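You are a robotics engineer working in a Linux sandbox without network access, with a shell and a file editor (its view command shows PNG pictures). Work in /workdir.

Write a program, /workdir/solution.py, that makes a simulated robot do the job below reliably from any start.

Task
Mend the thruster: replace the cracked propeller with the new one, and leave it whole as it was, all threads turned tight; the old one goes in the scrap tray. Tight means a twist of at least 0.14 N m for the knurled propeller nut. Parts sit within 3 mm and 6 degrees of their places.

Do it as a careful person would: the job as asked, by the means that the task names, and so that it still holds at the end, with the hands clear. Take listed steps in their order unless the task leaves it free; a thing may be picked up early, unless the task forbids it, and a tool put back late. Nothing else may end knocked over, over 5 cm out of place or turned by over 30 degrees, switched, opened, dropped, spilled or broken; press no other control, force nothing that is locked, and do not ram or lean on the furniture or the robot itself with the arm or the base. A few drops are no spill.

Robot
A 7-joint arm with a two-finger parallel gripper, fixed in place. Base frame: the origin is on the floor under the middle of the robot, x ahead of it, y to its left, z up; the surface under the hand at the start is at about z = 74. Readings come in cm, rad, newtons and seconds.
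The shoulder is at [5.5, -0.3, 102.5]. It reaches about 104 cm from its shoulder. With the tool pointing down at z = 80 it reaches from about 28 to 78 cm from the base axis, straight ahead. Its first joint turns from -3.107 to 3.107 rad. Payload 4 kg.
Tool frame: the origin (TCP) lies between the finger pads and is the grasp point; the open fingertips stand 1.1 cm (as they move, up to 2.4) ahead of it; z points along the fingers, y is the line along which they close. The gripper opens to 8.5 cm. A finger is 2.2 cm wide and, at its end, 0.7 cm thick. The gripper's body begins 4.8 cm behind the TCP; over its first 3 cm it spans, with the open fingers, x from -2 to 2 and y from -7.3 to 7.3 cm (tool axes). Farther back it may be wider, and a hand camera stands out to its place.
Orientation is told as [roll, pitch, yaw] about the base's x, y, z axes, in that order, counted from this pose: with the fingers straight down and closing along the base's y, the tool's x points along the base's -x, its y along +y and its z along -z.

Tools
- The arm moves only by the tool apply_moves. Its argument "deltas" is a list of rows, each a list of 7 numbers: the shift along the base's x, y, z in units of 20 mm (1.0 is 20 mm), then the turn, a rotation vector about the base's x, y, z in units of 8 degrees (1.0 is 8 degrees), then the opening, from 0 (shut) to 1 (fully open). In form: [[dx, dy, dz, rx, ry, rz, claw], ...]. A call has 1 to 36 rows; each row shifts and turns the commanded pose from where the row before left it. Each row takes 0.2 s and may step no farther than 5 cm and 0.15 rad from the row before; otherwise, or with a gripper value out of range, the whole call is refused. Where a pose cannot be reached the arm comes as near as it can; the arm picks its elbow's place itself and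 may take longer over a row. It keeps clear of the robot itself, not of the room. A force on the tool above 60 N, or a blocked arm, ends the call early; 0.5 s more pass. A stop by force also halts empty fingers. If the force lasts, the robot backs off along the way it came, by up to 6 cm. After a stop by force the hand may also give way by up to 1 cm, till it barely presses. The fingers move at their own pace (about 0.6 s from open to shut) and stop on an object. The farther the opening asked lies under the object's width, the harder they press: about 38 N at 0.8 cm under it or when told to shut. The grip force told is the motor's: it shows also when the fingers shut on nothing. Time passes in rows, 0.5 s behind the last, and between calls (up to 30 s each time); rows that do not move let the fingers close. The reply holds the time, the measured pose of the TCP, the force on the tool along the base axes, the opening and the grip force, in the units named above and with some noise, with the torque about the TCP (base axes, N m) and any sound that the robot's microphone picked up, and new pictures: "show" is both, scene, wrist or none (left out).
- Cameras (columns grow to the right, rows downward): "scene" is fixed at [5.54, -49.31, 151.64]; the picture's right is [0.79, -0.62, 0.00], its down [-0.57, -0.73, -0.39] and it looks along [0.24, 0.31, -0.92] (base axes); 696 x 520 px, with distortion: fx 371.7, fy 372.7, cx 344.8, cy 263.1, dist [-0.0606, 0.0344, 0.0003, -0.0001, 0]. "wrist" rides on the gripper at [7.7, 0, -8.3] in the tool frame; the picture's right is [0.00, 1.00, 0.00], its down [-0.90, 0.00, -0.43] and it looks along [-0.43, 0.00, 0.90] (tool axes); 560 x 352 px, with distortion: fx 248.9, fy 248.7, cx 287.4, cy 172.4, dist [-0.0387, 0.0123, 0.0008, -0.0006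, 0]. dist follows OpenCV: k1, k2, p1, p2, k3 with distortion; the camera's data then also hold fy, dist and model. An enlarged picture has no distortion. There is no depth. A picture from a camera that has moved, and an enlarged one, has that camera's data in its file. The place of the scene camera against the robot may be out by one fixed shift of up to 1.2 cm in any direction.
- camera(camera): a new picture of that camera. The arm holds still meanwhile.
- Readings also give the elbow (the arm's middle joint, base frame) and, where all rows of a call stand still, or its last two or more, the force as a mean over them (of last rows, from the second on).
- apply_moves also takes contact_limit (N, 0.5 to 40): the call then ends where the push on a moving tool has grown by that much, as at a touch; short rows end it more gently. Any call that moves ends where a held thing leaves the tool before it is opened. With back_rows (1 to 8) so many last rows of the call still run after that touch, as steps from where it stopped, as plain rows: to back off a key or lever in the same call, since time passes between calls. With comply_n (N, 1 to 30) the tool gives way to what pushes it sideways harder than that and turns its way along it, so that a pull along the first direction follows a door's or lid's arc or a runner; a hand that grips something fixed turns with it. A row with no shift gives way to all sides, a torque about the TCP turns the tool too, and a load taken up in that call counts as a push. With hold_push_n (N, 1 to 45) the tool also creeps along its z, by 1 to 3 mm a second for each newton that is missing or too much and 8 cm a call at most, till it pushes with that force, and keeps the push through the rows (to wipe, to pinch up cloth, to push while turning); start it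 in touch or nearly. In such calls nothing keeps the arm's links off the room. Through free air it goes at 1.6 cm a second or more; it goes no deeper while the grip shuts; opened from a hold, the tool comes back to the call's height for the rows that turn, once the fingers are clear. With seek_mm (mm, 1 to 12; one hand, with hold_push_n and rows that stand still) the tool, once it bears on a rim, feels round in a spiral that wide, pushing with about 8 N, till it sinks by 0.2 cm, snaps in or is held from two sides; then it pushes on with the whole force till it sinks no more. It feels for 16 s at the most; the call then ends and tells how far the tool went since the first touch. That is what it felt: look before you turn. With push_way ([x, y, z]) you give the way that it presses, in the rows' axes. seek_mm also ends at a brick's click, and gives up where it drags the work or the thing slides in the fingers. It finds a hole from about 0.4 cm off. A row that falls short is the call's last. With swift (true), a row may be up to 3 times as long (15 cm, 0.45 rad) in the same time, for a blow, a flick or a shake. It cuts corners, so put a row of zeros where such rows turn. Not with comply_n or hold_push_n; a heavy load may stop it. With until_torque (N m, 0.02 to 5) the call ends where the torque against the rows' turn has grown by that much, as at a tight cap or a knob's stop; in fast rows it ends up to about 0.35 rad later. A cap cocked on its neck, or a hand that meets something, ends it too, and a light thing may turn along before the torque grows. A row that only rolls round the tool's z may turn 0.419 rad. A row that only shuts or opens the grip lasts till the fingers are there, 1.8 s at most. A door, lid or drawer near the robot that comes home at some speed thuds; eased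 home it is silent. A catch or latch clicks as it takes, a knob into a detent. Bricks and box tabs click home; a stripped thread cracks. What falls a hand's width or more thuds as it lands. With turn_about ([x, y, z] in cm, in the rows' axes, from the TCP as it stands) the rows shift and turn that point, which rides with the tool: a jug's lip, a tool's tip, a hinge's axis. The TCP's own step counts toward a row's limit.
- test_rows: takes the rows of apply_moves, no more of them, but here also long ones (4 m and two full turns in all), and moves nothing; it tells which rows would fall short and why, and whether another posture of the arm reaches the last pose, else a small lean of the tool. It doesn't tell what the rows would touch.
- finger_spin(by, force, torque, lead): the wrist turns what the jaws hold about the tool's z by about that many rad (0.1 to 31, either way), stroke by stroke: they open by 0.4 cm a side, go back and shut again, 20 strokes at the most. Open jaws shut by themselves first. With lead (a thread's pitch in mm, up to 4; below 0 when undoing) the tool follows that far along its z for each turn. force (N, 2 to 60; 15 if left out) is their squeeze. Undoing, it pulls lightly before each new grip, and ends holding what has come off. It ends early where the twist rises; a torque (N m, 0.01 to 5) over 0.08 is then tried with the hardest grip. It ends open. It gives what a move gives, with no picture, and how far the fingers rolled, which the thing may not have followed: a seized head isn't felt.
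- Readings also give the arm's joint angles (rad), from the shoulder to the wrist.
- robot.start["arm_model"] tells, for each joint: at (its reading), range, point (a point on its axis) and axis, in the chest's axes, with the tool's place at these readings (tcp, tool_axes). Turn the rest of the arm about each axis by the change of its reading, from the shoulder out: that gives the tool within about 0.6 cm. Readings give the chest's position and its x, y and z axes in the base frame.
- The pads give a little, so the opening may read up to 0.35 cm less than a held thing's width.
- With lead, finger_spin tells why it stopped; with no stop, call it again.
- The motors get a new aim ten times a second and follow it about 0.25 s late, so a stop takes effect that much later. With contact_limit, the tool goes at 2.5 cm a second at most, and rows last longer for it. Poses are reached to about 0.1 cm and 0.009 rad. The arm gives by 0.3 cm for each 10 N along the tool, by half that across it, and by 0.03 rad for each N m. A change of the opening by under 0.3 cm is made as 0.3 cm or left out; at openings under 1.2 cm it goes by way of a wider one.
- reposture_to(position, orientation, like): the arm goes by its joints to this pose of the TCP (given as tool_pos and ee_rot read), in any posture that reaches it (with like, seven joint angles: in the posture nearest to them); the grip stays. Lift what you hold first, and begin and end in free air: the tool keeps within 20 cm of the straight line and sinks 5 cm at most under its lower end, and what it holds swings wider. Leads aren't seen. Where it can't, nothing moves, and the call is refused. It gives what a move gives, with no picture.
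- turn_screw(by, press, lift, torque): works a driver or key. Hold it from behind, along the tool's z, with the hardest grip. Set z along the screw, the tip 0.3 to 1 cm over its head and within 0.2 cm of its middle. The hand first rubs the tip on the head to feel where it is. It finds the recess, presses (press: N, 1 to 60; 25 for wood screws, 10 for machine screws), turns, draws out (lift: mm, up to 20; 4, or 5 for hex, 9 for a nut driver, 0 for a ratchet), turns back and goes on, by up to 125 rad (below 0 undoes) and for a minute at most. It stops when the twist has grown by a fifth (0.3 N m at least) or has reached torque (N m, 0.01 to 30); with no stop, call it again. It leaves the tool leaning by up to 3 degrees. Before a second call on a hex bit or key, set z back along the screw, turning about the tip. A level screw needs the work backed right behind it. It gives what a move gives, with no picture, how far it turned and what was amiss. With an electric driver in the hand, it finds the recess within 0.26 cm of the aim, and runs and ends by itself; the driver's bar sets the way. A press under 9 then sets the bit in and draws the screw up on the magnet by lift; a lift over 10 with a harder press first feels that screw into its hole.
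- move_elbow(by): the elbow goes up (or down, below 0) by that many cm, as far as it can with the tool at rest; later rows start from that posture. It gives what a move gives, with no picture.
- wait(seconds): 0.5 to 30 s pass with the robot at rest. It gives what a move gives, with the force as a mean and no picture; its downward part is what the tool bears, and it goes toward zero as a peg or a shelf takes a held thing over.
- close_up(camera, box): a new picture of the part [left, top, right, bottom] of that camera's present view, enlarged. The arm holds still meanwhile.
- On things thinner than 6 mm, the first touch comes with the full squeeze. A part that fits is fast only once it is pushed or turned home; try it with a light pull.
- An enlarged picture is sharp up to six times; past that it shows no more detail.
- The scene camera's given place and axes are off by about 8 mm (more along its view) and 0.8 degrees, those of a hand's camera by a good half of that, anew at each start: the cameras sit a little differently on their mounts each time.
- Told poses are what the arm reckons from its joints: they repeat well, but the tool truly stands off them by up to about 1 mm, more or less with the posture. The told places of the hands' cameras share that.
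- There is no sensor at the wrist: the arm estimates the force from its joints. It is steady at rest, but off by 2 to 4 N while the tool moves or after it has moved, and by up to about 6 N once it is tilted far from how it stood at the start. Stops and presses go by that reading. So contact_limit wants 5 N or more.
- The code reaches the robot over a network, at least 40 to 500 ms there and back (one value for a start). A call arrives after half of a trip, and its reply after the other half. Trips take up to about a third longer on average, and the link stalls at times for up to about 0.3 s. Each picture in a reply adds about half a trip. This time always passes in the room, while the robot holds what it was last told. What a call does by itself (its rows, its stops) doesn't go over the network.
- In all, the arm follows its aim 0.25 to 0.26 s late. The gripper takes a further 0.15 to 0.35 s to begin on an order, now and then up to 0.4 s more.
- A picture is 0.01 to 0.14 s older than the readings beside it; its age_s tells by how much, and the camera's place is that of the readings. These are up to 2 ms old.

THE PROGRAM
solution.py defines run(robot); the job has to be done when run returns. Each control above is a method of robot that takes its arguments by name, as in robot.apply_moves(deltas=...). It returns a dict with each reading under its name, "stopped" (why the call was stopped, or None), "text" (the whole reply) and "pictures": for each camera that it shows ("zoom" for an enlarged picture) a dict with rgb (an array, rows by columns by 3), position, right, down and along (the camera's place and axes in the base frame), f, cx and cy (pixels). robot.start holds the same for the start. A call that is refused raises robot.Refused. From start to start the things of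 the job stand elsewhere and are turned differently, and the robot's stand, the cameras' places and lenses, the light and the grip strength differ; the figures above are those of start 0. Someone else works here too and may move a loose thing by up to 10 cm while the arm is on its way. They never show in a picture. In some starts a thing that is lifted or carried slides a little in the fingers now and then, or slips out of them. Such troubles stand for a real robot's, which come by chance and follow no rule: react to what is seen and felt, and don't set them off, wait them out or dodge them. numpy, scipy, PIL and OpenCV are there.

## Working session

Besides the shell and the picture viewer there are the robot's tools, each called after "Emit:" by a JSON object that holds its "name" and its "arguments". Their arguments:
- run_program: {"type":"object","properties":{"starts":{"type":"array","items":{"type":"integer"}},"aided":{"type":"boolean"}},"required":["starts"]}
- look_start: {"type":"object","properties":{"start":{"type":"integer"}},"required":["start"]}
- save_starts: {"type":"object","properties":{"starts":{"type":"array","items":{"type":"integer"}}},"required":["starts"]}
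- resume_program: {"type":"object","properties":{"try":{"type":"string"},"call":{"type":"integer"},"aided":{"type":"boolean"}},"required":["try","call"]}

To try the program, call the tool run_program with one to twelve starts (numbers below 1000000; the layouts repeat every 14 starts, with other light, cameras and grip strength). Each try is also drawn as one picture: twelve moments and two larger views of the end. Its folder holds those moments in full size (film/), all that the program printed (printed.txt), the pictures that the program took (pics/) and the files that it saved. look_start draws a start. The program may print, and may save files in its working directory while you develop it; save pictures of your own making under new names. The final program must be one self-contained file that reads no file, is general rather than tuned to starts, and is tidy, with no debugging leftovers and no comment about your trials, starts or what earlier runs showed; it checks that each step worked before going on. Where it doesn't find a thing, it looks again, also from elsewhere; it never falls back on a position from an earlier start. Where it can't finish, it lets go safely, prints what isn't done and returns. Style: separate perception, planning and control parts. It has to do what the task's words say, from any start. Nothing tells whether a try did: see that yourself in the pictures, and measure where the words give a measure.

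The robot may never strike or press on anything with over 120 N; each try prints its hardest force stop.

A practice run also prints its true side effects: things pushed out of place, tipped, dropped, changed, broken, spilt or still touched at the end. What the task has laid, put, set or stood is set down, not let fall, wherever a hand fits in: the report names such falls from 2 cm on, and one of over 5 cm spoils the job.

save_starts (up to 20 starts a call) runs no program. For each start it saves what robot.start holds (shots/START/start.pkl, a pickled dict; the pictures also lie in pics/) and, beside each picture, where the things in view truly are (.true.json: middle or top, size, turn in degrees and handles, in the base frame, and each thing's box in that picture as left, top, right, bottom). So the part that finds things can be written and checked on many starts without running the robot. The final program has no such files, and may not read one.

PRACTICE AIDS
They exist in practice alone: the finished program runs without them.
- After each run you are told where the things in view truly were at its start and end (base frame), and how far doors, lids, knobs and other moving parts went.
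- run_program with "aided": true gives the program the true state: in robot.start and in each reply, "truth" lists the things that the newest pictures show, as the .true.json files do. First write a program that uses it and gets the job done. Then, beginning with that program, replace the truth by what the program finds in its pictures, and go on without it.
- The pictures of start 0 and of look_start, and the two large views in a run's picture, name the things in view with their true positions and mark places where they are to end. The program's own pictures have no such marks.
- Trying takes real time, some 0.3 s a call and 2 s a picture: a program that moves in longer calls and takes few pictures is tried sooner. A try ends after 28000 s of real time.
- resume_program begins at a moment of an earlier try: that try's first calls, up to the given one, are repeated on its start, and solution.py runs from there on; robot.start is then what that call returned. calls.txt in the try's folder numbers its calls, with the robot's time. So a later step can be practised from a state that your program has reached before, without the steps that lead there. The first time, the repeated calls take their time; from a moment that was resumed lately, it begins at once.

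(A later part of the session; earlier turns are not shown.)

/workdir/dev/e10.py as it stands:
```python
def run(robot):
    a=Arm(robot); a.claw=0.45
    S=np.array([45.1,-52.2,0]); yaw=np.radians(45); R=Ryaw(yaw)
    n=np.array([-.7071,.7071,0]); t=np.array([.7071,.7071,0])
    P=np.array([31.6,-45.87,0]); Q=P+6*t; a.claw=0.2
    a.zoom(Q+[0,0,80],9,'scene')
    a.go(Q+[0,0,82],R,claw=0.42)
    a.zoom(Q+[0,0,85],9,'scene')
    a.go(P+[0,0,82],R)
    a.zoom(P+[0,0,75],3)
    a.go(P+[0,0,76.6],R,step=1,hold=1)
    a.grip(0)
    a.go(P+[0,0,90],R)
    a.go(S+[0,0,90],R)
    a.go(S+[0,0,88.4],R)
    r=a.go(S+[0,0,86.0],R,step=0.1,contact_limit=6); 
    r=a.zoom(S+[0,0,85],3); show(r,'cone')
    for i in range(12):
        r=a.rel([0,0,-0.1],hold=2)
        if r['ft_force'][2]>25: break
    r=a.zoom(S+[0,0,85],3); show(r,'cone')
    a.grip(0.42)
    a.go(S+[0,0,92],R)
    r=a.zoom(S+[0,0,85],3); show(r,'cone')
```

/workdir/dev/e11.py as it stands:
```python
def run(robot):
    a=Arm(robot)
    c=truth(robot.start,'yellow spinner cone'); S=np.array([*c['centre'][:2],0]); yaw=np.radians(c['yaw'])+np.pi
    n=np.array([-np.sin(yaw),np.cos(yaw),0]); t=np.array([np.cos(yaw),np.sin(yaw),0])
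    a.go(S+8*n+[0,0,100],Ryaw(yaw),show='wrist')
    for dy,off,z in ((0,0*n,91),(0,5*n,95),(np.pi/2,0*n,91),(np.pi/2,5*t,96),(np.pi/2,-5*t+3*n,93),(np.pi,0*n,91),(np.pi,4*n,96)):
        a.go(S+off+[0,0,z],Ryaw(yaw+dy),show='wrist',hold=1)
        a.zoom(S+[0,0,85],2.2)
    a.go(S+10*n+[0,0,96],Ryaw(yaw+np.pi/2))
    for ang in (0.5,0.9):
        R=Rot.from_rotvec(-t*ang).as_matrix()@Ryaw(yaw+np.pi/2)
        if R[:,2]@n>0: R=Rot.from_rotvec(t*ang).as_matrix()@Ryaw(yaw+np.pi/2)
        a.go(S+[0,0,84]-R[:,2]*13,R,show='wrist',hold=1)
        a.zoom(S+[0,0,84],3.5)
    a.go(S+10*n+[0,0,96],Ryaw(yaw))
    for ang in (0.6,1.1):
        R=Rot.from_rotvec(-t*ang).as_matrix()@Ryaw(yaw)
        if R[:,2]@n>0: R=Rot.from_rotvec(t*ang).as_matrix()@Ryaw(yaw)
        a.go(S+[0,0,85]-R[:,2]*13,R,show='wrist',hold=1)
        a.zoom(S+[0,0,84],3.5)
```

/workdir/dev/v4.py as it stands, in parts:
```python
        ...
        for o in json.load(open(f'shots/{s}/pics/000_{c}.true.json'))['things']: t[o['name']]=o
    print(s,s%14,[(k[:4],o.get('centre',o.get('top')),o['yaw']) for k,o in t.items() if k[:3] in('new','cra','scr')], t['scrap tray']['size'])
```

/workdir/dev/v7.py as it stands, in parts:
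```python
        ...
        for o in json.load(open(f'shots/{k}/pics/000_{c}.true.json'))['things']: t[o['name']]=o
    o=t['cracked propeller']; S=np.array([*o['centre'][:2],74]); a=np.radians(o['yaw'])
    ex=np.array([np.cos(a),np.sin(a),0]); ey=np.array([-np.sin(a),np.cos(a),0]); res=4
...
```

View /workdir/dev/m.png

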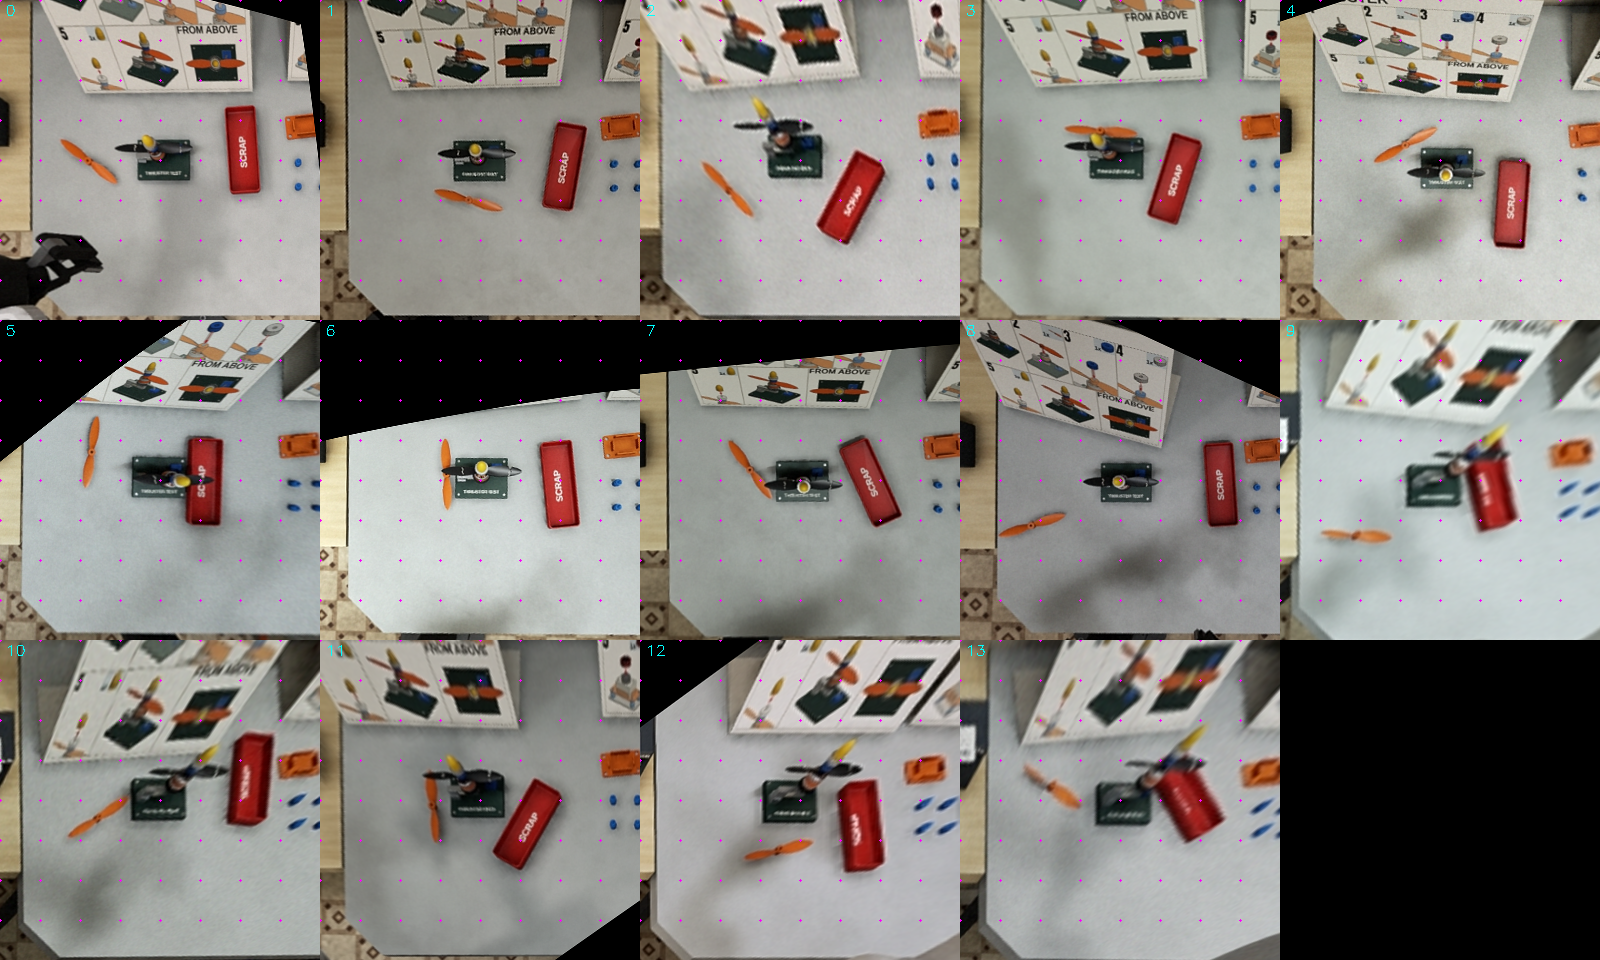

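```bash
mkdir -p /workdir/src && cd /workdir/src && cat > a_head.py <<'E'
"""Mends the thruster: swaps the cracked propeller for the new one.

The cone, the nut and the washer come off and are parked on the table, the
cracked propeller goes into the scrap tray, and the stack is built up again
round the new one.

Lengths are in cm, angles in rad and places in the robot's base frame; a
"height" is counted from the table. The hand's "heading" is the direction of
the tool's x axis, the side on which its camera sits.
"""
import itertools
from dataclasses import dataclass

import cv2
import numpy as np
from scipy.optimize import least_squares
from scipy.spatial.transform import Rotation

# ---------------------------------------------------------------------------
# The things of the job
# ---------------------------------------------------------------------------

UP = np.array([0.0, 0.0, 1.0])
CORNERS = np.array([[1, 1], [1, -1], [-1, -1], [-1, 1]])
COMPASS = np.array([[np.cos(a), np.sin(a)] for a in np.arange(48) * np.pi / 24])


@dataclass(frozen=True, eq=False)
class Thing:
    """A thing as seen from above; `radius` and `seat` are for parts on the shaft."""
    name: str
    colour: str
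    height: float
    outline: np.ndarray
    radius: float = 0.0     # of the round body that the fingers hold
    seat: float = 0.0       # height of its underside when it is fitted

    @property
    def has_blades(self):
        return self.outline is BLADES


HALF_BLADE = np.array([[0.0, 0.9], [1.0, 0.62], [2.0, 0.85], [3.0, 1.08], [4.2, 1.18],
                       [6.0, 1.08], [7.0, 0.9], [8.0, 0.55], [8.95, 0.05]])
BLADES = np.vstack([HALF_BLADE, HALF_BLADE[::-1] * [1, -1],
                    -HALF_BLADE, HALF_BLADE[::-1] * [-1, 1]])

PLATE = Thing("base plate", "green", 1.05, CORNERS * [6.4, 4.9])
TRAY = Thing("scrap tray", "red", 2.4, CORNERS * [10.5, 3.75])
CONE = Thing("spinner cone", "yellow", 2.75, COMPASS * 1.0, 1.0, 10.3)
NUT = Thing("propeller nut", "metal", 1.3, COMPASS * 1.4, 1.4, 8.9)
WASHER = Thing("washer", "blue", 0.8, COMPASS * 1.1, 1.1, 8.1)
OLD_PROPELLER = Thing("cracked propeller", "black", 1.1, BLADES, 0.9, 7.0)
NEW_PROPELLER = Thing("new propeller", "orange", 1.1, BLADES, 0.9, 7.0)

TABLE_ROUGHLY = 74.0
TRAY_FLOOR = 0.4
SHAFT_TOP = 11.35
BORE = 0.33                 # radius of the hole in the nut, the washer and the hubs
THREAD_PITCH = 0.1
THREAD_LENGTH = 0.62
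SCREWS = CORNERS * [5.6, 4.1]
SCREW_RADIUS = 0.29
CONE_PROFILE = [(0.0, 0.99), (1.2, 0.995), (1.5, 0.935), (1.8, 0.855), (2.05, 0.725),
                (2.3, 0.58), (2.5, 0.415), (2.65, 0.25), (2.775, 0.0)]
CONE_SKIN = np.vstack([np.c_[COMPASS * r, np.full(len(COMPASS), h)] for h, r in CONE_PROFILE])

FINGERTIPS = 2.42           # ahead of the TCP, with the fingers nearly shut
HOLD = FINGERTIPS + 0.15    # from the TCP to the underside of a held part
FULL_OPENING = 8.5


def unit(angle):
    return np.array([np.cos(angle), np.sin(angle)])


def wrap(angle, period=2 * np.pi):
    return (angle + period / 2) % period - period / 2


def turned(points, angle):
    """Points of the plane turned about the origin."""
    return np.asarray(points) @ np.array([unit(angle), unit(angle + np.pi / 2)])


def at(xy, z):
    """Points of the plane lifted to the level z."""
    xy = np.asarray(xy, float)
    return np.concatenate([xy, np.full(xy.shape[:-1] + (1,), z)], axis=-1)


def distance(a, b):
    return float(np.linalg.norm(np.subtract(a, b)))


@dataclass
class Place:
    """Where a thing is, and how well the picture agrees with that."""
    xy: np.ndarray
    angle: float = 0.0
    score: float = 0.0

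    def world(self, points):
        return self.xy + turned(points, self.angle)

    def local(self, points):
        return turned(points - self.xy, -self.angle)

    def covers(self, thing, xy, margin=0.0):
        """Whether xy lies over the rectangular thing that stands here."""
        return bool(np.all(np.abs(self.local(xy)) < thing.outline.max(0) + margin))


E
cat > b_perception.py <<'E'
# ---------------------------------------------------------------------------
# Perception
# ---------------------------------------------------------------------------

# Ranges of hue (degrees), saturation and brightness; the bare table has brightness 1.
COLOURS = {
    "yellow": ((35, 68), (0.5, 1), (0.25, 9)),
    "orange": ((10, 34), (0.35, 1), (0.25, 9)),
    "red": ((-25, 10), (0.5, 1), (0.15, 9)),
    "blue": ((200, 250), (0.3, 1), (0.08, 9)),
    "green": ((115, 200), (0.1, 1), (0.06, 0.7)),
    "black": ((-60, 300), (0, 0.55), (0, 0.45)),
    "metal": ((-60, 300), (0, 0.3), (0.3, 9)),
    "table": ((-60, 300), (0, 0.2), (0.5, 1.5)),
}


def table_white(picture):
    """The colour in which a camera shows the grey table, taken from the plain, pale areas."""
    rgb = cv2.blur(picture["rgb"].astype(np.float32), (5, 5))
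    high, low = rgb.max(2), rgb.min(2)
    roughness = cv2.morphologyEx(high, cv2.MORPH_GRADIENT, np.ones((9, 9))) / (high + 1)
    pale = (high > 70) & (high - low < 0.27 * high)
    if not pale.any():
        return np.full(3, 160, np.float32)
    return np.median(rgb[pale & (roughness <= np.median(roughness[pale]))], axis=0)


class View:
    """A white-balanced picture with its camera model."""

    def __init__(self, picture, white=None, mount=np.zeros(6)):
        self.white = table_white(picture) if white is None else white
        self.rgb = cv2.GaussianBlur(picture["rgb"].astype(np.float32), (0, 0), 0.7) / self.white
        self.hsv = cv2.cvtColor(self.rgb, cv2.COLOR_RGB2HSV)
        self.told_origin = np.array(picture["position"], float)
        self.told_axes = np.array([picture["right"], picture["down"], picture["along"]], float)
        self.focal = np.array([picture["f"], picture.get("fy", picture["f"])])
        self.middle = np.array([picture["cx"], picture["cy"]]) - 0.5
        self.lens = picture.get("dist", np.zeros(5))
        self.remount(mount)

    def remount(self, mount):
        """Corrects the told pose by a shift and a turn in the camera's own axes."""
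        self.origin = self.told_origin + mount[:3] @ self.told_axes
        self.axes = Rotation.from_rotvec(mount[3:6]).as_matrix() @ self.told_axes
        return self

    def project(self, points):
        seen = (points - self.origin) @ self.axes.T
        x, y = np.moveaxis(seen[..., :2] / np.maximum(seen[..., 2:], 1e-3), -1, 0).clip(-3, 3)
        k1, k2, p1, p2, _ = self.lens
        r2 = x * x + y * y
        swell = 1 + k1 * r2 + k2 * r2 * r2
        bent = [x * swell + 2 * p1 * x * y + p2 * (r2 + 2 * x * x),
                y * swell + 2 * p2 * x * y + p1 * (r2 + 2 * y * y)]
        return np.stack(bent, axis=-1) * self.focal + self.middle

    def mask(self, colour):
        (h0, h1), (s0, s1), (v0, v1) = COLOURS[colour]
        hue, saturation, value = np.moveaxis(self.hsv, -1, 0)
        hue = (hue + 60) % 360 - 60
        return ((hue >= h0) & (hue <= h1) & (saturation >= s0) & (saturation <= s1 + 1e-3)
                & (value >= v0) & (value <= v1)).astype(np.float32)

    def sample(self, image, points):
        pixels = self.project(points).astype(np.float32)
        return cv2.remap(image, pixels[..., 0], pixels[..., 1], cv2.INTER_LINEAR)


def grid(half, scale):
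    """Offsets of a square raster with `scale` cells to the cm, centred on its middle cell."""
    cells = int(np.ceil(half * scale))
    steps = np.arange(-cells, cells + 1) / scale
    return np.stack(np.meshgrid(steps, steps), axis=-1)


def correlate(image, kernel):
    return cv2.filter2D(image.astype(np.float32), -1, kernel.astype(np.float32),
                        borderType=cv2.BORDER_CONSTANT)


def peak(scores, offsets, reach):
    """The best score within reach of the middle, and the middle of its hilltop."""
    scores = np.where(np.linalg.norm(offsets, axis=-1) <= reach, scores, -9)
    best = np.unravel_index(scores.argmax(), scores.shape)
    weights = np.maximum(scores - scores[best] + 0.04, 0)
    weights *= np.linalg.norm(offsets - offsets[best], axis=-1) < 0.6
    return float(scores[best]), (offsets * weights[..., None]).sum((0, 1)) / weights.sum()


def find_outline(view, thing, near, z, reach):
    """Best fit of the thing's coloured outline at the level z, within reach of `near`."""
    own, bare = view.mask(thing.colour), view.mask("table")
    size = np.linalg.norm(thing.outline, axis=1).max() + 1
    best = Place(np.array(near, float))
    for scale, radius, turns in ((3, reach, np.arange(0, np.pi, 0.08)),
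                                 (10, 1.0, np.arange(-0.09, 0.1, 0.01))):
        offsets = grid(radius + size, scale)
        points = at(best.xy + offsets, z)
        own_map, bare_map = view.sample(own, points), view.sample(bare, points)
        cells = len(grid(size, scale))
        fits = []
        for angle in best.angle + turns[:1 if thing.radius and not thing.has_blades else None]:
            inside = np.zeros((cells, cells), np.uint8)
            corners = (turned(thing.outline, angle) * scale + cells // 2) * 16
            cv2.fillPoly(inside, [corners.round().astype(np.int32)], 1, shift=4)
            width = 2 * round(0.7 * scale) + 1
            rim = cv2.dilate(inside, cv2.getStructuringElement(cv2.MORPH_ELLIPSE, (width, width)))
            rim -= inside
            scores = (correlate(own_map - 0.5 * bare_map * (1 - own_map), inside / inside.sum())
                      - correlate(own_map, rim / rim.sum()))
            score, shift = peak(scores, offsets, radius)
            fits.append(Place(best.xy + shift, angle, score))
        best = max(fits, key=lambda fit: fit.score)
    return best


def circle_scores(plan, radii, scale):
    """For each radius a map of how clearly a circular edge runs round each cell (up to 1)."""
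    levels = np.log(plan + 0.08)
    slopes = cv2.Sobel(levels, -1, 1, 0) + 1j * cv2.Sobel(levels, -1, 0, 1)
    energy = (np.abs(slopes) ** 2).sum(2)
    edges = (slopes ** 2).sum(2) / (energy + 4 * np.median(energy[plan.sum(2) > 0]) + 1e-4)
    maps = []
    for radius in radii:
        offsets = grid(radius + 0.3, scale)
        spokes = offsets[..., 0] + 1j * offsets[..., 1]
        ring = np.exp(-0.5 * ((np.abs(spokes) - radius) / max(0.7 / scale, 0.025)) ** 2)
        kernel = ring * np.exp(2j * np.angle(spokes)) / ring.sum()
        maps.append(correlate(edges.real, kernel.real) + correlate(edges.imag, kernel.imag))
    return maps


def find_ring(view, part, near, z, reach):
    """Best fit of a part's round top face with its hole, at the level z."""
    scale = 40 if reach < 2 else 12
    offsets = grid(reach + part.radius + 0.3, scale)
    points = at(near + offsets, z)
    plan = view.sample(view.rgb, points)
    if not plan.any():
        return Place(near)
    hole, rim = circle_scores(plan, (BORE, part.radius), scale)
    radii = np.linalg.norm(grid(part.radius, scale), axis=-1)
    face = (radii > BORE + 0.1) & (radii < part.radius - 0.1)
    coloured = correlate(view.sample(view.mask(part.colour), points), face / face.sum())
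    score, shift = peak((0.6 * hole + 0.4 * rim) * np.minimum(2 * coloured, 1), offsets, reach)
    return Place(near + shift, 0.0, score)


def find_screws(view, stand, z):
    """The plate's bright screw heads in the picture, as {corner: pixel}."""
    found = {}
    offsets = grid(1.3, 30)
    for corner, xy in enumerate(stand.world(SCREWS)):
        plan = view.sample(view.rgb, at(xy + offsets, z))
        if not plan.all():
            continue
        score, shift = peak(circle_scores(plan, [SCREW_RADIUS], 30)[0], offsets, 0.7)
        radii = np.linalg.norm(offsets - shift, axis=-1)
        head, around = plan[radii < 0.2].mean(), plan[(radii > 0.45) & (radii < 0.6)].mean()
        if score > 0.5 and head > 1.4 * around:
            found[corner] = view.project(at(xy + shift, z))
    return found


def extents(pixels):
    """How far a set of pixels reaches in each direction of the compass."""
    return (pixels @ COMPASS.T).max(0)


def cone_extents(view, foot):
    """The extents of the yellow patch where a cone standing on `foot` would show, or None."""
    expected = view.project(CONE_SKIN + foot)
    region = np.zeros(view.rgb.shape[:2], np.uint8)
    cv2.fillConvexPoly(region, cv2.convexHull(expected.astype(np.int32)), 1)
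    patches = cv2.connectedComponents(view.mask("yellow").astype(np.uint8))[1]
    shares = np.bincount(patches[region > 0], minlength=2)[1:]
    if shares.max() <= 0.2 * region.sum():
        return None
    return extents(np.argwhere(patches == 1 + shares.argmax())[:, ::-1]) + 0.3


def find_cone(view, near, z):
    """Fit of an upright cone with its foot at the level z to a close-up."""
    seen = cone_extents(view, at(near, z))
    if seen is None:
        return Place(near)
    pixel = distance(view.origin, at(near, z)) / view.focal[0]

    def misfit(xy):
        return (extents(view.project(CONE_SKIN + at(xy, z))) - seen) * pixel

    xy = least_squares(misfit, near).x
    fit = least_squares(misfit, xy, loss="cauchy", f_scale=0.02)
    return Place(fit.x, 0.0, float(np.mean(np.abs(fit.fun) < 0.06)))


def find_closely(view, part, near, z):
    """Exact place of a part with its underside at the level z, in a close-up."""
    if part is CONE:
        return find_cone(view, near, z)
    return find_ring(view, part, near, z + part.height, 1.0)


def find_widely(view, thing, near, z, reach):
    """Rough place of a thing with its underside at the level z, in a whole picture."""
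    if thing in (NUT, WASHER):
        return find_ring(view, thing, near, z + thing.height, reach)
    share = 0.5 if thing.radius else 1.0
    return find_outline(view, thing, near, z + share * thing.height, reach)


def find_stand(view, near, table, reach):
    """The base plate, scored higher where the yellow cone shows above its middle."""
    stand = find_widely(view, PLATE, near, table, reach)
    points = at(stand.xy + grid(1.5, 4), table + CONE.seat + 1.2)
    stand.score += min(float(view.sample(view.mask("yellow"), points).mean()), 0.2)
    return stand


def calibrate(overviews, close_ups, stand, table):
    """Fits the wrist camera's true mounting and the stand's place to views from several sides.

    Returns the mounting and the stand, or None where the views do not agree.
    """
    screw_z, cone_z = table + PLATE.height + 0.04, table + CONE.seat
    screws = []
    for view in overviews:
        plate = find_widely(view, PLATE, stand.xy, table, 2.0)
        screws += [(view, *item) for item in
                   find_screws(view, Place(plate.xy, stand.angle), screw_z).items()]
    cones = [(view, cone_extents(view, at(stand.xy, cone_z))) for view in close_ups]
    cones = [(view, seen) for view, seen in cones if seen is not None]
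    if len(screws) < 6 or len(cones) < 4:
        return None

    def misfit(x):
        heads = at(Place(x[6:8], x[8]).world(SCREWS), screw_z)
        skin = CONE_SKIN + at(x[6:8], cone_z)
        return np.concatenate(
            [(view.remount(x).project(heads[corner]) - pixel) / 0.25
             for view, corner, pixel in screws]
            + [(extents(view.remount(x).project(skin)) - seen) / 2.5 for view, seen in cones])

    guess = least_squares(misfit, np.r_[np.zeros(6), stand.xy, stand.angle], loss="soft_l1").x
    fit = least_squares(misfit, guess, loss="cauchy")
    if np.median(np.abs(fit.fun)) > 1.0:
        return None
    return fit.x[:6], Place(fit.x[6:8], fit.x[8], float(np.median(np.abs(fit.fun))))


def free_space(view, near, table, half, scale=4):
    """A raster of table points, and how far each is from anything but plain table."""
    level = np.log(cv2.GaussianBlur(view.hsv[..., 2], (0, 0), 1.0) + 0.05)
    plain = cv2.morphologyEx(level, cv2.MORPH_GRADIENT, np.ones((3, 3))) < 0.13
    points = near + grid(half, scale)
    bare = view.sample(view.mask("table") * plain, at(points, table)) > 0.5
    bare = cv2.morphologyEx(bare.astype(np.uint8), cv2.MORPH_CLOSE, np.ones((2, 2)))
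    return points, cv2.distanceTransform(np.pad(bare, 1), cv2.DIST_L2, 5)[1:-1, 1:-1] / scale


E
cd /workdir; cat > dev/off.py <<'E'
import json,glob,pickle,time,sys
src=''.join(open('/workdir/src/'+f).read() for f in sorted(__import__('os').listdir('/workdir/src')) if f.endswith('.py'))
exec(compile(src,'main','exec'))
np.set_printoptions(precision=3,suppress=True,linewidth=200)
def pic(path):
    j=json.load(open(path[:-4]+'.json')); j['rgb']=cv2.imread(path)[:,:,::-1].copy(); return j
def truths(k):
    t={}
    for c in ('scene','wrist'):
        for o in json.load(open(f'/workdir/shots/{k}/pics/000_{c}.true.json'))['things']: t[o['name']]=o
    return t
E
cat > dev/t1.py <<'E'
exec(open('dev/off.py').read())
for k in range(34):
    s=pickle.load(open(f'shots/{k}/start.pkl','rb')); t=truths(k); S=np.array(t['cracked propeller']['centre'][:2]); out=[]
    t0=time.time()
    for c in ('wrist','scene'):
        v=View(s['pictures'][c]); p=find_stand(v,np.array(s['tool_pos'][:2]),74,55)
        out.append('%s %.2f err %.1f ang %.0f'%(c,p.score,distance(p.xy,S),np.degrees(wrap(p.angle-np.radians(t['cracked propeller']['yaw']),np.pi))))
    v=View(s['pictures']['wrist'])
    for th,n in ((NEW_PROPELLER,'new propeller'),(TRAY,'scrap tray')):
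        p=find_widely(v,th,S,74,32); o=t[n]
        out.append('%s %.2f err %.1f ang %.0f'%(n[:3],p.score,distance(p.xy,o.get('centre',o.get('top'))[:2]),np.degrees(wrap(p.angle-np.radians(o['yaw']),np.pi))))
    print(k,' | '.join(out),'%.1fs'%(time.time()-t0))
E
python dev/t1.py
```

```text
0 wrist 0.71 err 1.1 ang -0 | scene 0.63 err 1.3 ang 0 | new 0.81 err 0.6 ang 1 | scr 0.74 err 1.2 ang 1 3.9s
1 wrist 0.47 err 60.3 ang 0 | scene 0.48 err 78.1 ang 23 | new 0.29 err 0.3 ang -0 | scr 0.00 err 30.2 ang 7 3.7s
2 wrist 0.73 err 0.8 ang -0 | scene 0.71 err 0.6 ang -2 | new 0.80 err 0.3 ang 0 | scr 0.76 err 1.1 ang -0 3.7s
3 wrist 0.61 err 1.8 ang -0 | scene 0.45 err 61.6 ang -2 | new 0.39 err 1.7 ang 1 | scr 0.73 err 2.5 ang -0 3.8s
4 wrist 0.68 err 0.2 ang -1 | scene 0.48 err 2.4 ang -0 | new 0.65 err 1.5 ang 3 | scr 0.76 err 0.3 ang -0 3.8s
5 wrist 0.31 err 27.8 ang -89 | scene 0.56 err 1.4 ang -1 | new 0.43 err 30.3 ang -85 | scr 0.64 err 0.5 ang 1 3.7s
6 wrist 0.16 err 1.5 ang 79 | scene 0.61 err 0.4 ang -0 | new 0.78 err 0.5 ang 2 | scr 0.77 err 0.8 ang 1 3.6s
7 wrist 0.16 err 1.5 ang -5 | scene 0.43 err 0.4 ang 0 | new 0.83 err 0.8 ang 1 | scr 0.75 err 1.2 ang 0 3.7s
8 wrist 0.62 err 0.6 ang 0 | scene 0.60 err 1.7 ang -2 | new 0.65 err 0.7 ang -1 | scr 0.78 err 0.2 ang -0 3.7s
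9 wrist 0.69 err 0.7 ang -0 | scene 0.64 err 4.1 ang 1 | new 0.80 err 0.3 ang 0 | scr 0.70 err 0.8 ang -1 3.7s
10 wrist 0.64 err 0.2 ang -1 | scene 0.75 err 1.8 ang 1 | new 0.71 err 0.7 ang -0 | scr 0.66 err 0.3 ang -1 3.7s
11 wrist 0.71 err 0.5 ang 1 | scene 0.66 err 0.2 ang 1 | new 0.84 err 0.4 ang 2 | scr 0.85 err 0.2 ang 0 3.6s
12 wrist 0.69 err 1.2 ang -0 | scene 0.72 err 4.1 ang 1 | new 0.83 err 1.1 ang 0 | scr 0.88 err 1.6 ang 0 3.7s
13 wrist 0.69 err 0.3 ang -2 | scene 0.66 err 2.5 ang -1 | new 0.86 err 0.5 ang -1 | scr 0.71 err 0.7 ang -2 3.6s
14 wrist 0.46 err 60.9 ang 1 | scene 0.67 err 1.9 ang -1 | new 0.74 err 1.0 ang -0 | scr 0.11 err 1.7 ang 2 3.7s
15 wrist 0.46 err 0.2 ang -0 | scene 0.64 err 1.0 ang -0 | new 0.75 err 0.3 ang -1 | scr 0.76 err 0.3 ang -0 3.8s
16 wrist 0.68 err 0.7 ang -2 | scene 0.63 err 1.1 ang 1 | new 0.82 err 0.2 ang 0 | scr 0.79 err 0.9 ang -0 3.8s
17 wrist 0.53 err 61.5 ang -3 | scene 0.65 err 0.9 ang 1 | new 0.47 err 0.9 ang -2 | scr 0.45 err 2.2 ang 0 3.7s
18 wrist 0.41 err 66.8 ang -22 | scene 0.70 err 7.2 ang -3 | new 0.83 err 0.4 ang 0 | scr 0.00 err 29.6 ang 1 3.5s
19 wrist 0.65 err 0.4 ang 0 | scene 0.60 err 0.7 ang 0 | new 0.44 err 30.5 ang -85 | scr 0.67 err 0.2 ang 1 3.5s
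20 wrist 0.55 err 1.7 ang -3 | scene 0.61 err 1.3 ang 0 | new 0.76 err 1.3 ang 2 | scr 0.82 err 1.5 ang 1 3.6s
21 wrist 0.49 err 1.0 ang -0 | scene 0.71 err 2.2 ang -1 | new 0.85 err 0.5 ang 1 | scr 0.61 err 1.0 ang -1 3.5s
22 wrist 0.51 err 0.5 ang -0 | scene 0.65 err 5.1 ang -1 | new 0.72 err 0.5 ang 1 | scr 0.70 err 0.8 ang -0 3.6s
23 wrist 0.49 err 59.7 ang -2 | scene 0.36 err 66.4 ang 86 | new 0.89 err 1.0 ang 0 | scr 0.20 err 3.4 ang 4 3.7s
24 wrist 0.68 err 0.8 ang -1 | scene 0.60 err 1.7 ang 0 | new 0.76 err 0.4 ang 1 | scr 0.14 err 1.4 ang -2 3.7s
25 wrist 0.62 err 60.4 ang 3 | scene 0.68 err 2.9 ang -2 | new 0.81 err 0.3 ang 0 | scr 0.69 err 0.2 ang -0 3.6s
26 wrist 0.64 err 0.7 ang -3 | scene 0.63 err 0.5 ang -0 | new 0.88 err 0.3 ang -0 | scr 0.57 err 1.1 ang -2 3.7s
27 wrist 0.38 err 28.0 ang 79 | scene 0.44 err 58.0 ang 3 | new 0.87 err 1.2 ang 0 | scr 0.29 err 3.4 ang 38 3.7s
28 wrist 0.45 err 60.1 ang -7 | scene 0.73 err 3.8 ang -1 | new 0.77 err 0.3 ang -0 | scr 0.61 err 1.1 ang 1 3.7s
29 wrist 0.72 err 0.7 ang -1 | scene 0.60 err 0.8 ang 0 | new 0.84 err 0.5 ang -1 | scr 0.61 err 1.5 ang -0 3.7s
30 wrist 0.48 err 58.5 ang -71 | scene 0.66 err 2.2 ang 1 | new 0.71 err 0.6 ang 0 | scr 0.49 err 1.7 ang -0 3.7s
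31 wrist 0.65 err 0.7 ang -1 | scene 0.69 err 1.6 ang -1 | new 0.52 err 1.6 ang 2 | scr 0.74 err 1.0 ang 0 3.6s
32 wrist 0.73 err 0.8 ang 1 | scene 0.68 err 3.2 ang -1 | new 0.52 err 0.7 ang -0 | scr 0.64 err 0.6 ang 1 3.7s
33 wrist 0.59 err 0.7 ang 0 | scene 0.81 err 2.5 ang -2 | new 0.47 err 30.6 ang -85 | scr 0.82 err 0.6 ang -0 3.8s
```

```bash
cd /workdir/src && python - <<'E'
import re
p=open('b_perception.py').read()
a=p.index('def peak('); b=p.index('def circle_scores')
p=p[:a]+'''def peak(scores, points, region):
    """The best score inside the region, and the middle of its hilltop."""
    scores = np.where(region.holds(points), scores, -9)
    best = np.unravel_index(scores.argmax(), scores.shape)
    weights = np.maximum(scores - scores[best] + 0.04, 0)
    weights *= np.linalg.norm(points - points[best], axis=-1) < 0.6
    return (points * weights[..., None]).sum((0, 1)) / weights.sum(), float(scores[best])


def outline_kernels(outline, scale):
    """Averaging kernels for the inside of an outline and for a band round it."""
    cells = len(grid(np.linalg.norm(outline, axis=1).max() + 1, scale))
    inside = np.zeros((cells, cells), np.uint8)
    cv2.fillPoly(inside, [np.round((outline * scale + cells // 2) * 16).astype(np.int32)], 1, shift=4)
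    width = 2 * round(0.7 * scale) + 1
    band = cv2.dilate(inside, cv2.getStructuringElement(cv2.MORPH_ELLIPSE, (width, width))) - inside
    return inside / inside.sum(), band / band.sum()


def find_outline(view, thing, region, z):
    """Best fit of the thing's coloured outline at the level z: first roughly, then finely."""
    own = view.mask(thing.colour)
    evidence = own - 0.5 * view.mask("table") * (1 - own)
    size = np.linalg.norm(thing.outline, axis=1).max() + 1
    best = Place(region.middle)
    for scale, turns in ((3, np.arange(0, np.pi, 0.08)), (10, np.arange(-0.09, 0.1, 0.01))):
        points = region.middle + grid(region.radius + size, scale)
        own_map, evidence_map = (view.sample(image, at(points, z)) for image in (own, evidence))
        fits = []
        for angle in [0.0] if thing is CONE else best.angle + turns:
            inside, band = outline_kernels(turned(thing.outline, angle), scale)
            scores = correlate(evidence_map, inside) - correlate(own_map, band)
            xy, score = peak(scores, points, region)
            fits.append(Place(xy, angle, score))
        best = max(fits, key=lambda fit: fit.score)
        region = Region(best.xy, 1.0)
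    return best


'''+p[b:]
a=p.index('def find_ring('); b=p.index('def extents')
p=p[:a]+'''def find_ring(view, part, region, z):
    """Best fit of a part's round top face with its hole, at the level z."""
    scale = 40 if region.radius < 2 else 12
    points = region.middle + grid(region.radius + part.radius + 0.3, scale)
    plan = view.sample(view.rgb, at(points, z))
    if not plan.any():
        return Place(region.middle)
    hole, rim = circle_scores(plan, (BORE, part.radius), scale)
    radii = np.linalg.norm(grid(part.radius, scale), axis=-1)
    face = (radii > BORE + 0.1) & (radii < part.radius - 0.1)
    coloured = correlate(view.sample(view.mask(part.colour), at(points, z)), face / face.sum())
    xy, score = peak((0.6 * hole + 0.4 * rim) * np.minimum(2 * coloured, 1), points, region)
    return Place(xy, 0.0, score)


def find_screws(view, stand, z):
    """The plate's bright screw heads in the picture, as {corner: pixel}."""
    found = {}
    for corner, near in enumerate(stand.world(SCREWS)):
        points = near + grid(1.3, 30)
        plan = view.sample(view.rgb, at(points, z))
        if not plan.any(2).all():
            continue
        xy, score = peak(circle_scores(plan, [SCREW_RADIUS], 30)[0], points, Region(near, 0.7))
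        radii = np.linalg.norm(points - xy, axis=-1)
        head, around = plan[radii < 0.2].mean(), plan[(radii > 0.45) & (radii < 0.6)].mean()
        if score > 0.5 and head > 1.4 * around:
            found[corner] = view.project(at(xy, z))
    return found


'''+p[b:]
a=p.index('def cone_extents('); b=p.index('def find_cone')
p=p[:a]+'''def cone_extents(view, foot):
    """The extents of the yellow patch where a cone standing on `foot` would show, or None."""
    expected = np.zeros(view.rgb.shape[:2], np.uint8)
    cv2.fillConvexPoly(expected, cv2.convexHull(view.project(CONE_SKIN + foot).astype(np.int32)), 1)
    patches = cv2.connectedComponents(view.mask("yellow").astype(np.uint8))[1]
    shares = np.bincount(patches[expected > 0], minlength=2)[1:]
    pixels = np.argwhere(patches == 1 + shares.argmax())[:, ::-1]
    if shares.max() == 0 or len(pixels) < 0.4 * expected.sum():
        return None
    return extents(pixels) + 0.3


'''+p[b:]
a=p.index('def find_closely('); b=p.index('def calibrate')
p=p[:a]+'''def find_closely(view, part, near, z):
    """Exact place of a part with its underside at the level z, in a close-up."""
    if part is CONE:
        return find_cone(view, near, z)
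    return find_ring(view, part, Region(near, 1.0), z + part.height)


def find_widely(view, thing, region, z):
    """Rough place of a thing with its underside at the level z, in a whole picture."""
    if thing in (NUT, WASHER):
        return find_ring(view, thing, region, z + thing.height)
    return find_outline(view, thing, region, z + thing.height * (0.5 if thing.radius else 1.0))


def find_stands(view, region, table):
    """Places where a yellow patch of the cone's size shows above a green plate."""
    points = region.middle + grid(region.radius, 4)
    yellow = view.sample(view.mask("yellow"), at(points, table + CONE.seat + 1.2)) > 0.5
    count, patches = cv2.connectedComponents((yellow & region.holds(points)).astype(np.uint8))
    cones = [points[patches == label] for label in range(1, count)]
    plates = [find_widely(view, PLATE, Region(cone.mean(0), 2.0), table)
              for cone in cones if 1.5 < len(cone) / 16 < 14]
    return sorted((plate for plate in plates if plate.score > 0.2), key=lambda plate: -plate.score)


'''+p[b:]
p=p.replace("find_widely(view, PLATE, stand.xy, table, 2.0)","find_widely(view, PLATE, Region(stand.xy, 2.0), table)")
open('b_perception.py','w').write(p)
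h=open('a_head.py').read()
h+='''@dataclass
class Region:
    """A disc of the table to search, less what lies on the wrong side of a line."""
    middle: np.ndarray
    radius: float
    fence: Place = None     # a point of that line and the direction beyond it

    def holds(self, points):
        inside = np.linalg.norm(points - self.middle, axis=-1) <= self.radius
        return inside if self.fence is None else inside & (self.fence.local(points)[..., 0] < 0)


'''
open('a_head.py','w').write(h)
E
cat > c_planning.py <<'E'
# ---------------------------------------------------------------------------
# Planning
# ---------------------------------------------------------------------------

CRUISE = 17.0               # TCP height at which hand and load pass over the whole thruster
LOOKOUT = 31.0              # TCP height at which the hand passes over the instruction boards
BOARD_BEHIND = 13.0         # farther behind the shaft than this the boards may stand
MOST_ROLL = 2.95

# The stand as blocks round its shaft: half length, half width, height.
STAND_BLOCKS = [(6.4, 4.9, 1.05), (6.0, 0.9, 3.4), (2.2, 2.2, 7.0), (0.4, 0.4, SHAFT_TOP)]


class Linkage:
    """What the arm can reach, from its model."""

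    def __init__(self, start):
        model = start["arm_model"]
        joints = np.array(model["point"]) @ np.array(start["chest axes"]) + start["chest position"]
        self.shoulder = at(joints[0, :2], joints[1, 2])
        self.reach = distance(joints[1], joints[3]) + distance(joints[3], joints[5]) - 1.2
        self.hand = distance(model["tcp"], model["point"][5])

    def azimuth(self, point):
        return float(np.arctan2(point[1] - self.shoulder[1], point[0] - self.shoulder[0]))

    def roll(self, point, heading):
        """About the angle of the last joint for this heading; it cannot pass through pi."""
        return wrap(heading - self.azimuth(point))

    def lean(self, position):
        """The least outward lean of the tool that brings the position within reach."""
        leans = np.arange(0, 0.7, 0.005)
        outward = at(unit(self.azimuth(position)), 0)
        wrists = position + self.hand * (np.outer(np.cos(leans), UP) - np.outer(np.sin(leans), outward))
        excess = np.maximum(np.linalg.norm(wrists - self.shoulder, axis=1) - self.reach, 0)
        return float(leans[excess.argmin()])

    def tool_axes(self, position, heading):
        """The tool's axes as columns: pointing down, with as little lean as reach allows."""
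        upright = np.array([at(unit(heading), 0), at(unit(heading - np.pi / 2), 0), -UP]).T
        hinge = at(unit(self.azimuth(position) - np.pi / 2), 0)
        return Rotation.from_rotvec(hinge * self.lean(position)).as_matrix() @ upright


def block_points(place, half_length, half_width, height):
    """The top of a block as points (x, y, height)."""
    along, across = (np.linspace(-half, half, int(half * 5) + 2) for half in (half_length, half_width))
    return at(place.world(np.stack(np.meshgrid(along, across), axis=-1).reshape(-1, 2)), height)


def obstacle_points(stand, places, fitted):
    """Tops of the stand, of the propeller on it and of the loose things at `places`."""
    blocks = [(stand, *block) for block in STAND_BLOCKS]
    blocks += [(stand, *part.outline.max(0), part.seat + part.height) for part in fitted]
    blocks += [(place, *thing.outline.max(0), thing.height) for thing, place in places.items()]
    return np.vstack([block_points(*block) for block in blocks])


def hand_clearance(obstacles, hand, opening, tips):
    """Least gap between the obstacles and the hand, with its fingertips at the height `tips`."""
    half = opening / 2
    blocks = np.array([             # x from, x to, |y| from, |y| to, underside above the tips
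        [-1.1, 1.1, half, half + 0.72, 0.0],
        [-0.8, 0.8, half, half + 1.35, 0.6],
        [-1.5, 1.5, half, half + 2.2, 2.9],
        [-2.0, 2.0, 0.0, half + 4.0, 4.5],
        [-2.0, 2.0, 0.0, 7.3, 6.2],
        [-4.0, 4.0, 0.0, 7.3, 10.0],
        [2.0, 11.0, 0.0, 3.0, 7.5]])[:, :, None]
    x, y = hand.local(obstacles[:, :2]).T
    gaps = [blocks[:, 0] - x, x - blocks[:, 1], blocks[:, 2] - np.abs(y), np.abs(y) - blocks[:, 3],
            tips + blocks[:, 4] - obstacles[:, 2]]
    return float(np.max(gaps, axis=0).min())


@dataclass
class Grasp:
    along: float            # from the part's middle to the TCP, along the heading
    heading: float
    width: float

    def hand(self, place):
        return Place(place.xy + self.along * unit(self.heading), self.heading)


def plan_grasp(part, place, height, obstacles, linkage, fence, usual):
    """The handiest grasp with room for the hand; a hemmed-in propeller is taken by a blade."""
    if part.has_blades:
        grasps = [Grasp(along, place.angle + flip, 2 * np.interp(abs(along), *HALF_BLADE.T))
                  for along in (0, 4, -4, 5, -5, 6, -6, 7, -7) for flip in (0, np.pi)]
    else:
        grasps = [Grasp(0, usual + turn, 2 * part.radius) for turn in np.arange(24) * np.pi / 12]

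    def cost(grasp):
        hand = grasp.hand(place)
        room = hand_clearance(obstacles, hand, grasp.width + 1.0, height + HOLD - FINGERTIPS)
        camera_beyond = fence.local(hand.world([11.0, 0.0]))[0]
        return (30 * max(0.25 - room, 0) + abs(grasp.along) + 0.3 * max(camera_beyond, 0)
                + 0.2 * abs(wrap(grasp.heading - usual))
                + 50 * (abs(linkage.roll(hand.xy, grasp.heading)) > MOST_ROLL))

    return min(grasps, key=cost)


def plan_free_spot(points, room, footprint, heading, obstacles, stand, fence):
    """The spot nearest the stand with bare table round a footprint (given from the TCP), or None."""
    scale = 1 / distance(points[0, 0], points[0, 1])
    least = room
    for shift in turned(footprint, heading) * scale:
        moved = cv2.warpAffine(room, np.c_[np.eye(2), -shift], room.shape[::-1])
        least = np.minimum(least, moved)
    in_front = fence.local(points)[..., 0] < -BOARD_BEHIND
    for margin in (3.5, 2.5):
        spots = points[(least > margin) & in_front]
        for xy in spots[np.argsort(np.linalg.norm(spots - stand.xy, axis=1))][::9]:
            if hand_clearance(obstacles, Place(xy, heading), 5.0, 0.0) > 1.5:
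                return xy
    return None


def search_offsets(rings):
    """The middle, then points on rings round it: (radius, count) each."""
    return [np.zeros(2)] + [radius * unit(2 * np.pi * step / count)
                            for radius, count in rings for step in range(count)]


E
cat > d_control.py <<'E'
# ---------------------------------------------------------------------------
# Control
# ---------------------------------------------------------------------------

HOME_AXES = np.diag([-1.0, 1.0, -1.0])


class Unfinished(Exception):
    """A step cannot be done."""


class Setback(Exception):
    """A step went wrong in a way that looking and trying again may mend."""


class Dropped(Setback):
    """The held part has left the fingers."""


class Arm:
    """Moves the tool to absolute poses, keeping track of what the motors were told."""

    def __init__(self, robot):
        self.robot = robot
        self.reading = robot.start
        self.linkage = Linkage(robot.start)
        self.opening = FULL_OPENING
        self.held_width = None
        self.aim, self.aim_axes = self.position, self.axes

    @property
    def position(self):
        return np.array(self.reading["tool_pos"], float)

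    @property
    def axes(self):
        return Rotation.from_euler("xyz", self.reading["ee_rot"]).as_matrix() @ HOME_AXES

    @property
    def heading(self):
        return float(np.arctan2(self.aim_axes[1, 0], self.aim_axes[0, 0]))

    def send(self, rows, **options):
        """Runs rows of (shift, turn); returns whether they ran to their end."""
        deltas = [[*map(float, shift / 2), *map(float, np.degrees(turn) / 8),
                   self.opening / FULL_OPENING] for shift, turn in rows]
        self.reading = self.robot.apply_moves(deltas=deltas, **options)
        return not self.reading["stopped"] and "out of reach" not in self.reading["text"]

    def path_to(self, goal, heading):
        """The straight way to a pose, as a function of the share gone, and its whole turn."""
        start, start_axes, linkage = self.aim, self.aim_axes, self.linkage
        twist = (linkage.roll(goal, heading) - linkage.roll(start, self.heading)
                 + wrap(linkage.azimuth(goal) - linkage.azimuth(start)))

        def twisted(share):
            return start_axes @ Rotation.from_rotvec(-UP * twist * share).as_matrix()

        tilt = Rotation.from_matrix(linkage.tool_axes(goal, heading) @ twisted(1).T).as_rotvec()

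        def pose(share):
            return (start + (goal - start) * share,
                    Rotation.from_rotvec(tilt * share).as_matrix() @ twisted(share))

        return pose, abs(twist) + np.linalg.norm(tilt)

    def move(self, goal, heading=None, step=2.5, limit=None):
        """Goes straight to a pose; with a force limit, returns whether it touched something."""
        start, goal = self.aim, np.array(goal, float)
        pose, turn = self.path_to(goal, self.heading if heading is None else heading)
        count = int(max(distance(goal, start) / step, turn / 0.13)) + 1
        poses = [pose(share) for share in np.linspace(0, 1, count + 1)]
        rows = [(there - here, Rotation.from_matrix(new @ old.T).as_rotvec())
                for (here, old), (there, new) in zip(poses, poses[1:])]
        options = {"contact_limit": limit} if limit else {}
        if all(self.send(rows[first:first + 36], **options) for first in range(0, count, 36)):
            self.aim, self.aim_axes = poses[-1]
            self.check_load()
            return False
        if limit and "force" in (self.reading["stopped"] or ""):
            way = goal - start
            self.aim, self.aim_axes = pose(np.clip((self.position - start) @ way / (way @ way), 0, 1))
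            self.check_load()
            return True
        self.aim, self.aim_axes = self.position, self.axes
        self.pause()
        self.check_load()
        raise Setback("the arm was stopped on its way")

    def move_z(self, z, step=2.5, limit=None):
        return self.move(at(self.aim[:2], z), step=step, limit=limit)

    def pause(self):
        self.send([(np.zeros(3), np.zeros(3))] * 2)

    def settle(self, goal, heading=None):
        """Arrives at a pose from straight above, until it is met sideways within 0.3 mm."""
        for _ in range(3):
            self.move(goal + UP, heading)
            self.move(goal, step=0.3)
            error = at((self.position - goal)[:2], 0)
            if np.linalg.norm(error) < 0.03:
                break
            self.aim = self.aim + error

    def set_opening(self, width):
        self.held_width = None
        self.opening = float(np.clip(width, 0, FULL_OPENING))
        self.send([(np.zeros(3), np.zeros(3))])

    def grip(self, width):
        """Shuts the fingers; returns whether they hold something of about that width."""
        self.set_opening(0)
        if -0.5 < self.reading["width"] - width < 0.3:
            self.held_width = self.reading["width"]
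        return self.held_width is not None

    def check_load(self):
        if self.held_width is not None and self.reading["width"] < 0.4 * self.held_width:
            self.held_width = None
            raise Dropped("it left the fingers")

    def spin(self, **options):
        """Turns what is between the fingers; returns why that stopped, or an empty text."""
        self.held_width = None
        self.reading = self.robot.finger_spin(**options)
        self.aim, self.aim_axes = self.position, self.axes
        self.opening = self.reading["width"]
        return self.reading["stopped"] or ""

    def take_plain_posture(self, roll):
        """Brings the elbow up and the wrist to this roll, with the tool staying in place."""
        position = self.position
        azimuth = self.linkage.azimuth(position)
        axes = self.linkage.tool_axes(position, azimuth + roll)
        try:
            self.reading = self.robot.reposture_to(
                position=position.tolist(),
                orientation=Rotation.from_matrix(axes @ HOME_AXES).as_euler("xyz").tolist(),
                like=[azimuth, 0.2, 0.0, 1.4, 0.0, 1.5, roll])
        except self.robot.Refused:
            return
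        self.aim, self.aim_axes = self.position, self.axes


class Eye:
    """Takes pictures with the wrist camera."""

    def __init__(self, robot, arm):
        self.robot, self.arm = robot, arm
        self.mount = np.zeros(6)
        picture = robot.start["pictures"]["wrist"]
        self.white = table_white(picture)
        self.lens = dict(picture)
        self.seat = (picture["position"] - arm.position) @ arm.axes
        self.sight = np.array([picture[axis] for axis in ("right", "down", "along")]) @ arm.axes

    def look(self):
        view = View(self.robot.camera(camera="wrist")["pictures"]["wrist"], None, self.mount)
        self.white = view.white
        return view

    def close_up(self, point, half):
        """An enlarged picture that reaches at least `half` cm round a point."""
        right, down, along = self.sight @ self.arm.axes.T
        origin = self.arm.position + self.arm.axes @ self.seat
        self.lens.update(position=origin, right=right, down=down, along=along)
        whole = View(self.lens, self.white, self.mount)
        size = np.array(whole.rgb.shape[1::-1])
        box = size * np.clip(2 * half * whole.focal[1] / distance(origin, point) / size[1], 1 / 6, 1)
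        corner = np.clip(whole.project(point) - box / 2, 0, size - box)
        reply = self.robot.close_up(camera="wrist", box=[int(v) for v in (*corner, *(corner + box))])
        return View(reply["pictures"]["zoom"], self.white, self.mount)


E
cat > e_job.py <<'E'
# ---------------------------------------------------------------------------
# The job
# ---------------------------------------------------------------------------

SURE = 0.5                  # least score at which a thing counts as found
TRIES = 6
TOUCH = 5.0                 # N
SNAP_PUSH = 22.0            # N
TIGHT = 0.3                 # N m: twice what is asked, as the wrist reads it only to 0.1
NUT_REST = NUT.seat + THREAD_LENGTH


class Job:
    """The steps of the repair, and what is known of the bench meanwhile."""

    def __init__(self, robot):
        self.robot = robot
        self.arm = Arm(robot)
        self.eye = Eye(robot, self.arm)
        self.linkage = self.arm.linkage
        self.table = TABLE_ROUGHLY
        self.stand = None           # the shaft's place; its angle is the heading for work there
        self.fence = None           # the line behind which the boards may stand
        self.fitted = [OLD_PROPELLER, WASHER, NUT, CONE]
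        self.places = {}            # where the loose things were last seen
        self.in_hand = None
        self.grasp = None

    # -- getting about ------------------------------------------------------

    def travel(self, xy, heading=None, height=CRUISE):
        """Goes up, across at cruising height or above, and to the height asked."""
        arm, z = self.arm, self.table + height
        if arm.aim[2] < self.table + CRUISE - 0.5:
            arm.move_z(self.table + CRUISE, step=1.5)
        arm.move(at(xy, max(z, self.table + CRUISE)), self.stand.angle if heading is None else heading)
        if height < CRUISE:
            arm.move_z(z, step=1.5)

    def obstacles(self, but=None):
        places = {thing: place for thing, place in self.places.items() if thing is not but}
        return obstacle_points(self.stand, places, self.fitted)

    def feel_down(self, expected, limit=TOUCH, beyond=0.8):
        """Lowers the tool to a touch that is expected at that z; returns its z, or None."""
        arm = self.arm
        while True:
            if arm.aim[2] > expected + 1.2 and arm.move_z(expected + 1.0, step=0.35, limit=limit + 2):
                first = arm.position[2]
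            elif arm.move_z(expected - beyond, step=0.15, limit=limit):
                first = arm.position[2]
            else:
                return None
            if first < expected + 0.15:
                return first
            arm.move_z(first + 0.2)
            if arm.move_z(first - 0.7, step=0.15, limit=limit) and arm.position[2] > first - 0.15:
                return arm.position[2]
            if arm.aim[2] < expected - beyond + 0.1:
                return None

    # -- finding things -----------------------------------------------------

    def find_thruster(self):
        """Finds the stand in one picture and confirms it in another, taken from elsewhere."""
        arm, linkage = self.arm, self.linkage
        bench = Region(linkage.shoulder[:2], linkage.reach + 20)
        views = [View(picture) for picture in self.robot.start["pictures"].values()]
        first = linkage.azimuth(arm.position)
        side = np.copysign(np.pi / 2, linkage.roll(arm.position, arm.heading))
        arm.take_plain_posture(side)

        def look_towards(azimuth, radius):
            turn = wrap(azimuth - linkage.azimuth(arm.aim))
            for bearing in azimuth - np.linspace(turn, 0, int(abs(turn) / 0.8) + 2)[1:]:
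                xy = linkage.shoulder[:2] + radius * unit(bearing)
                arm.move(at(xy, self.table + LOOKOUT), bearing + side)
            return self.eye.look()

        for sweep in (0.0, 0.5, -0.5, 1.0, -1.0, 1.5, -1.5, None):
            guesses = [stand for view in views for stand in find_stands(view, bench, self.table)]
            for guess in sorted(guesses, key=lambda stand: -stand.score)[:3]:
                view = look_towards(linkage.azimuth(guess.xy), 48.0)
                for stand in find_stands(view, Region(guess.xy, 12.0), self.table):
                    if len(find_screws(view, stand, self.table + PLATE.height)) >= 2:
                        return stand
            if sweep is not None:
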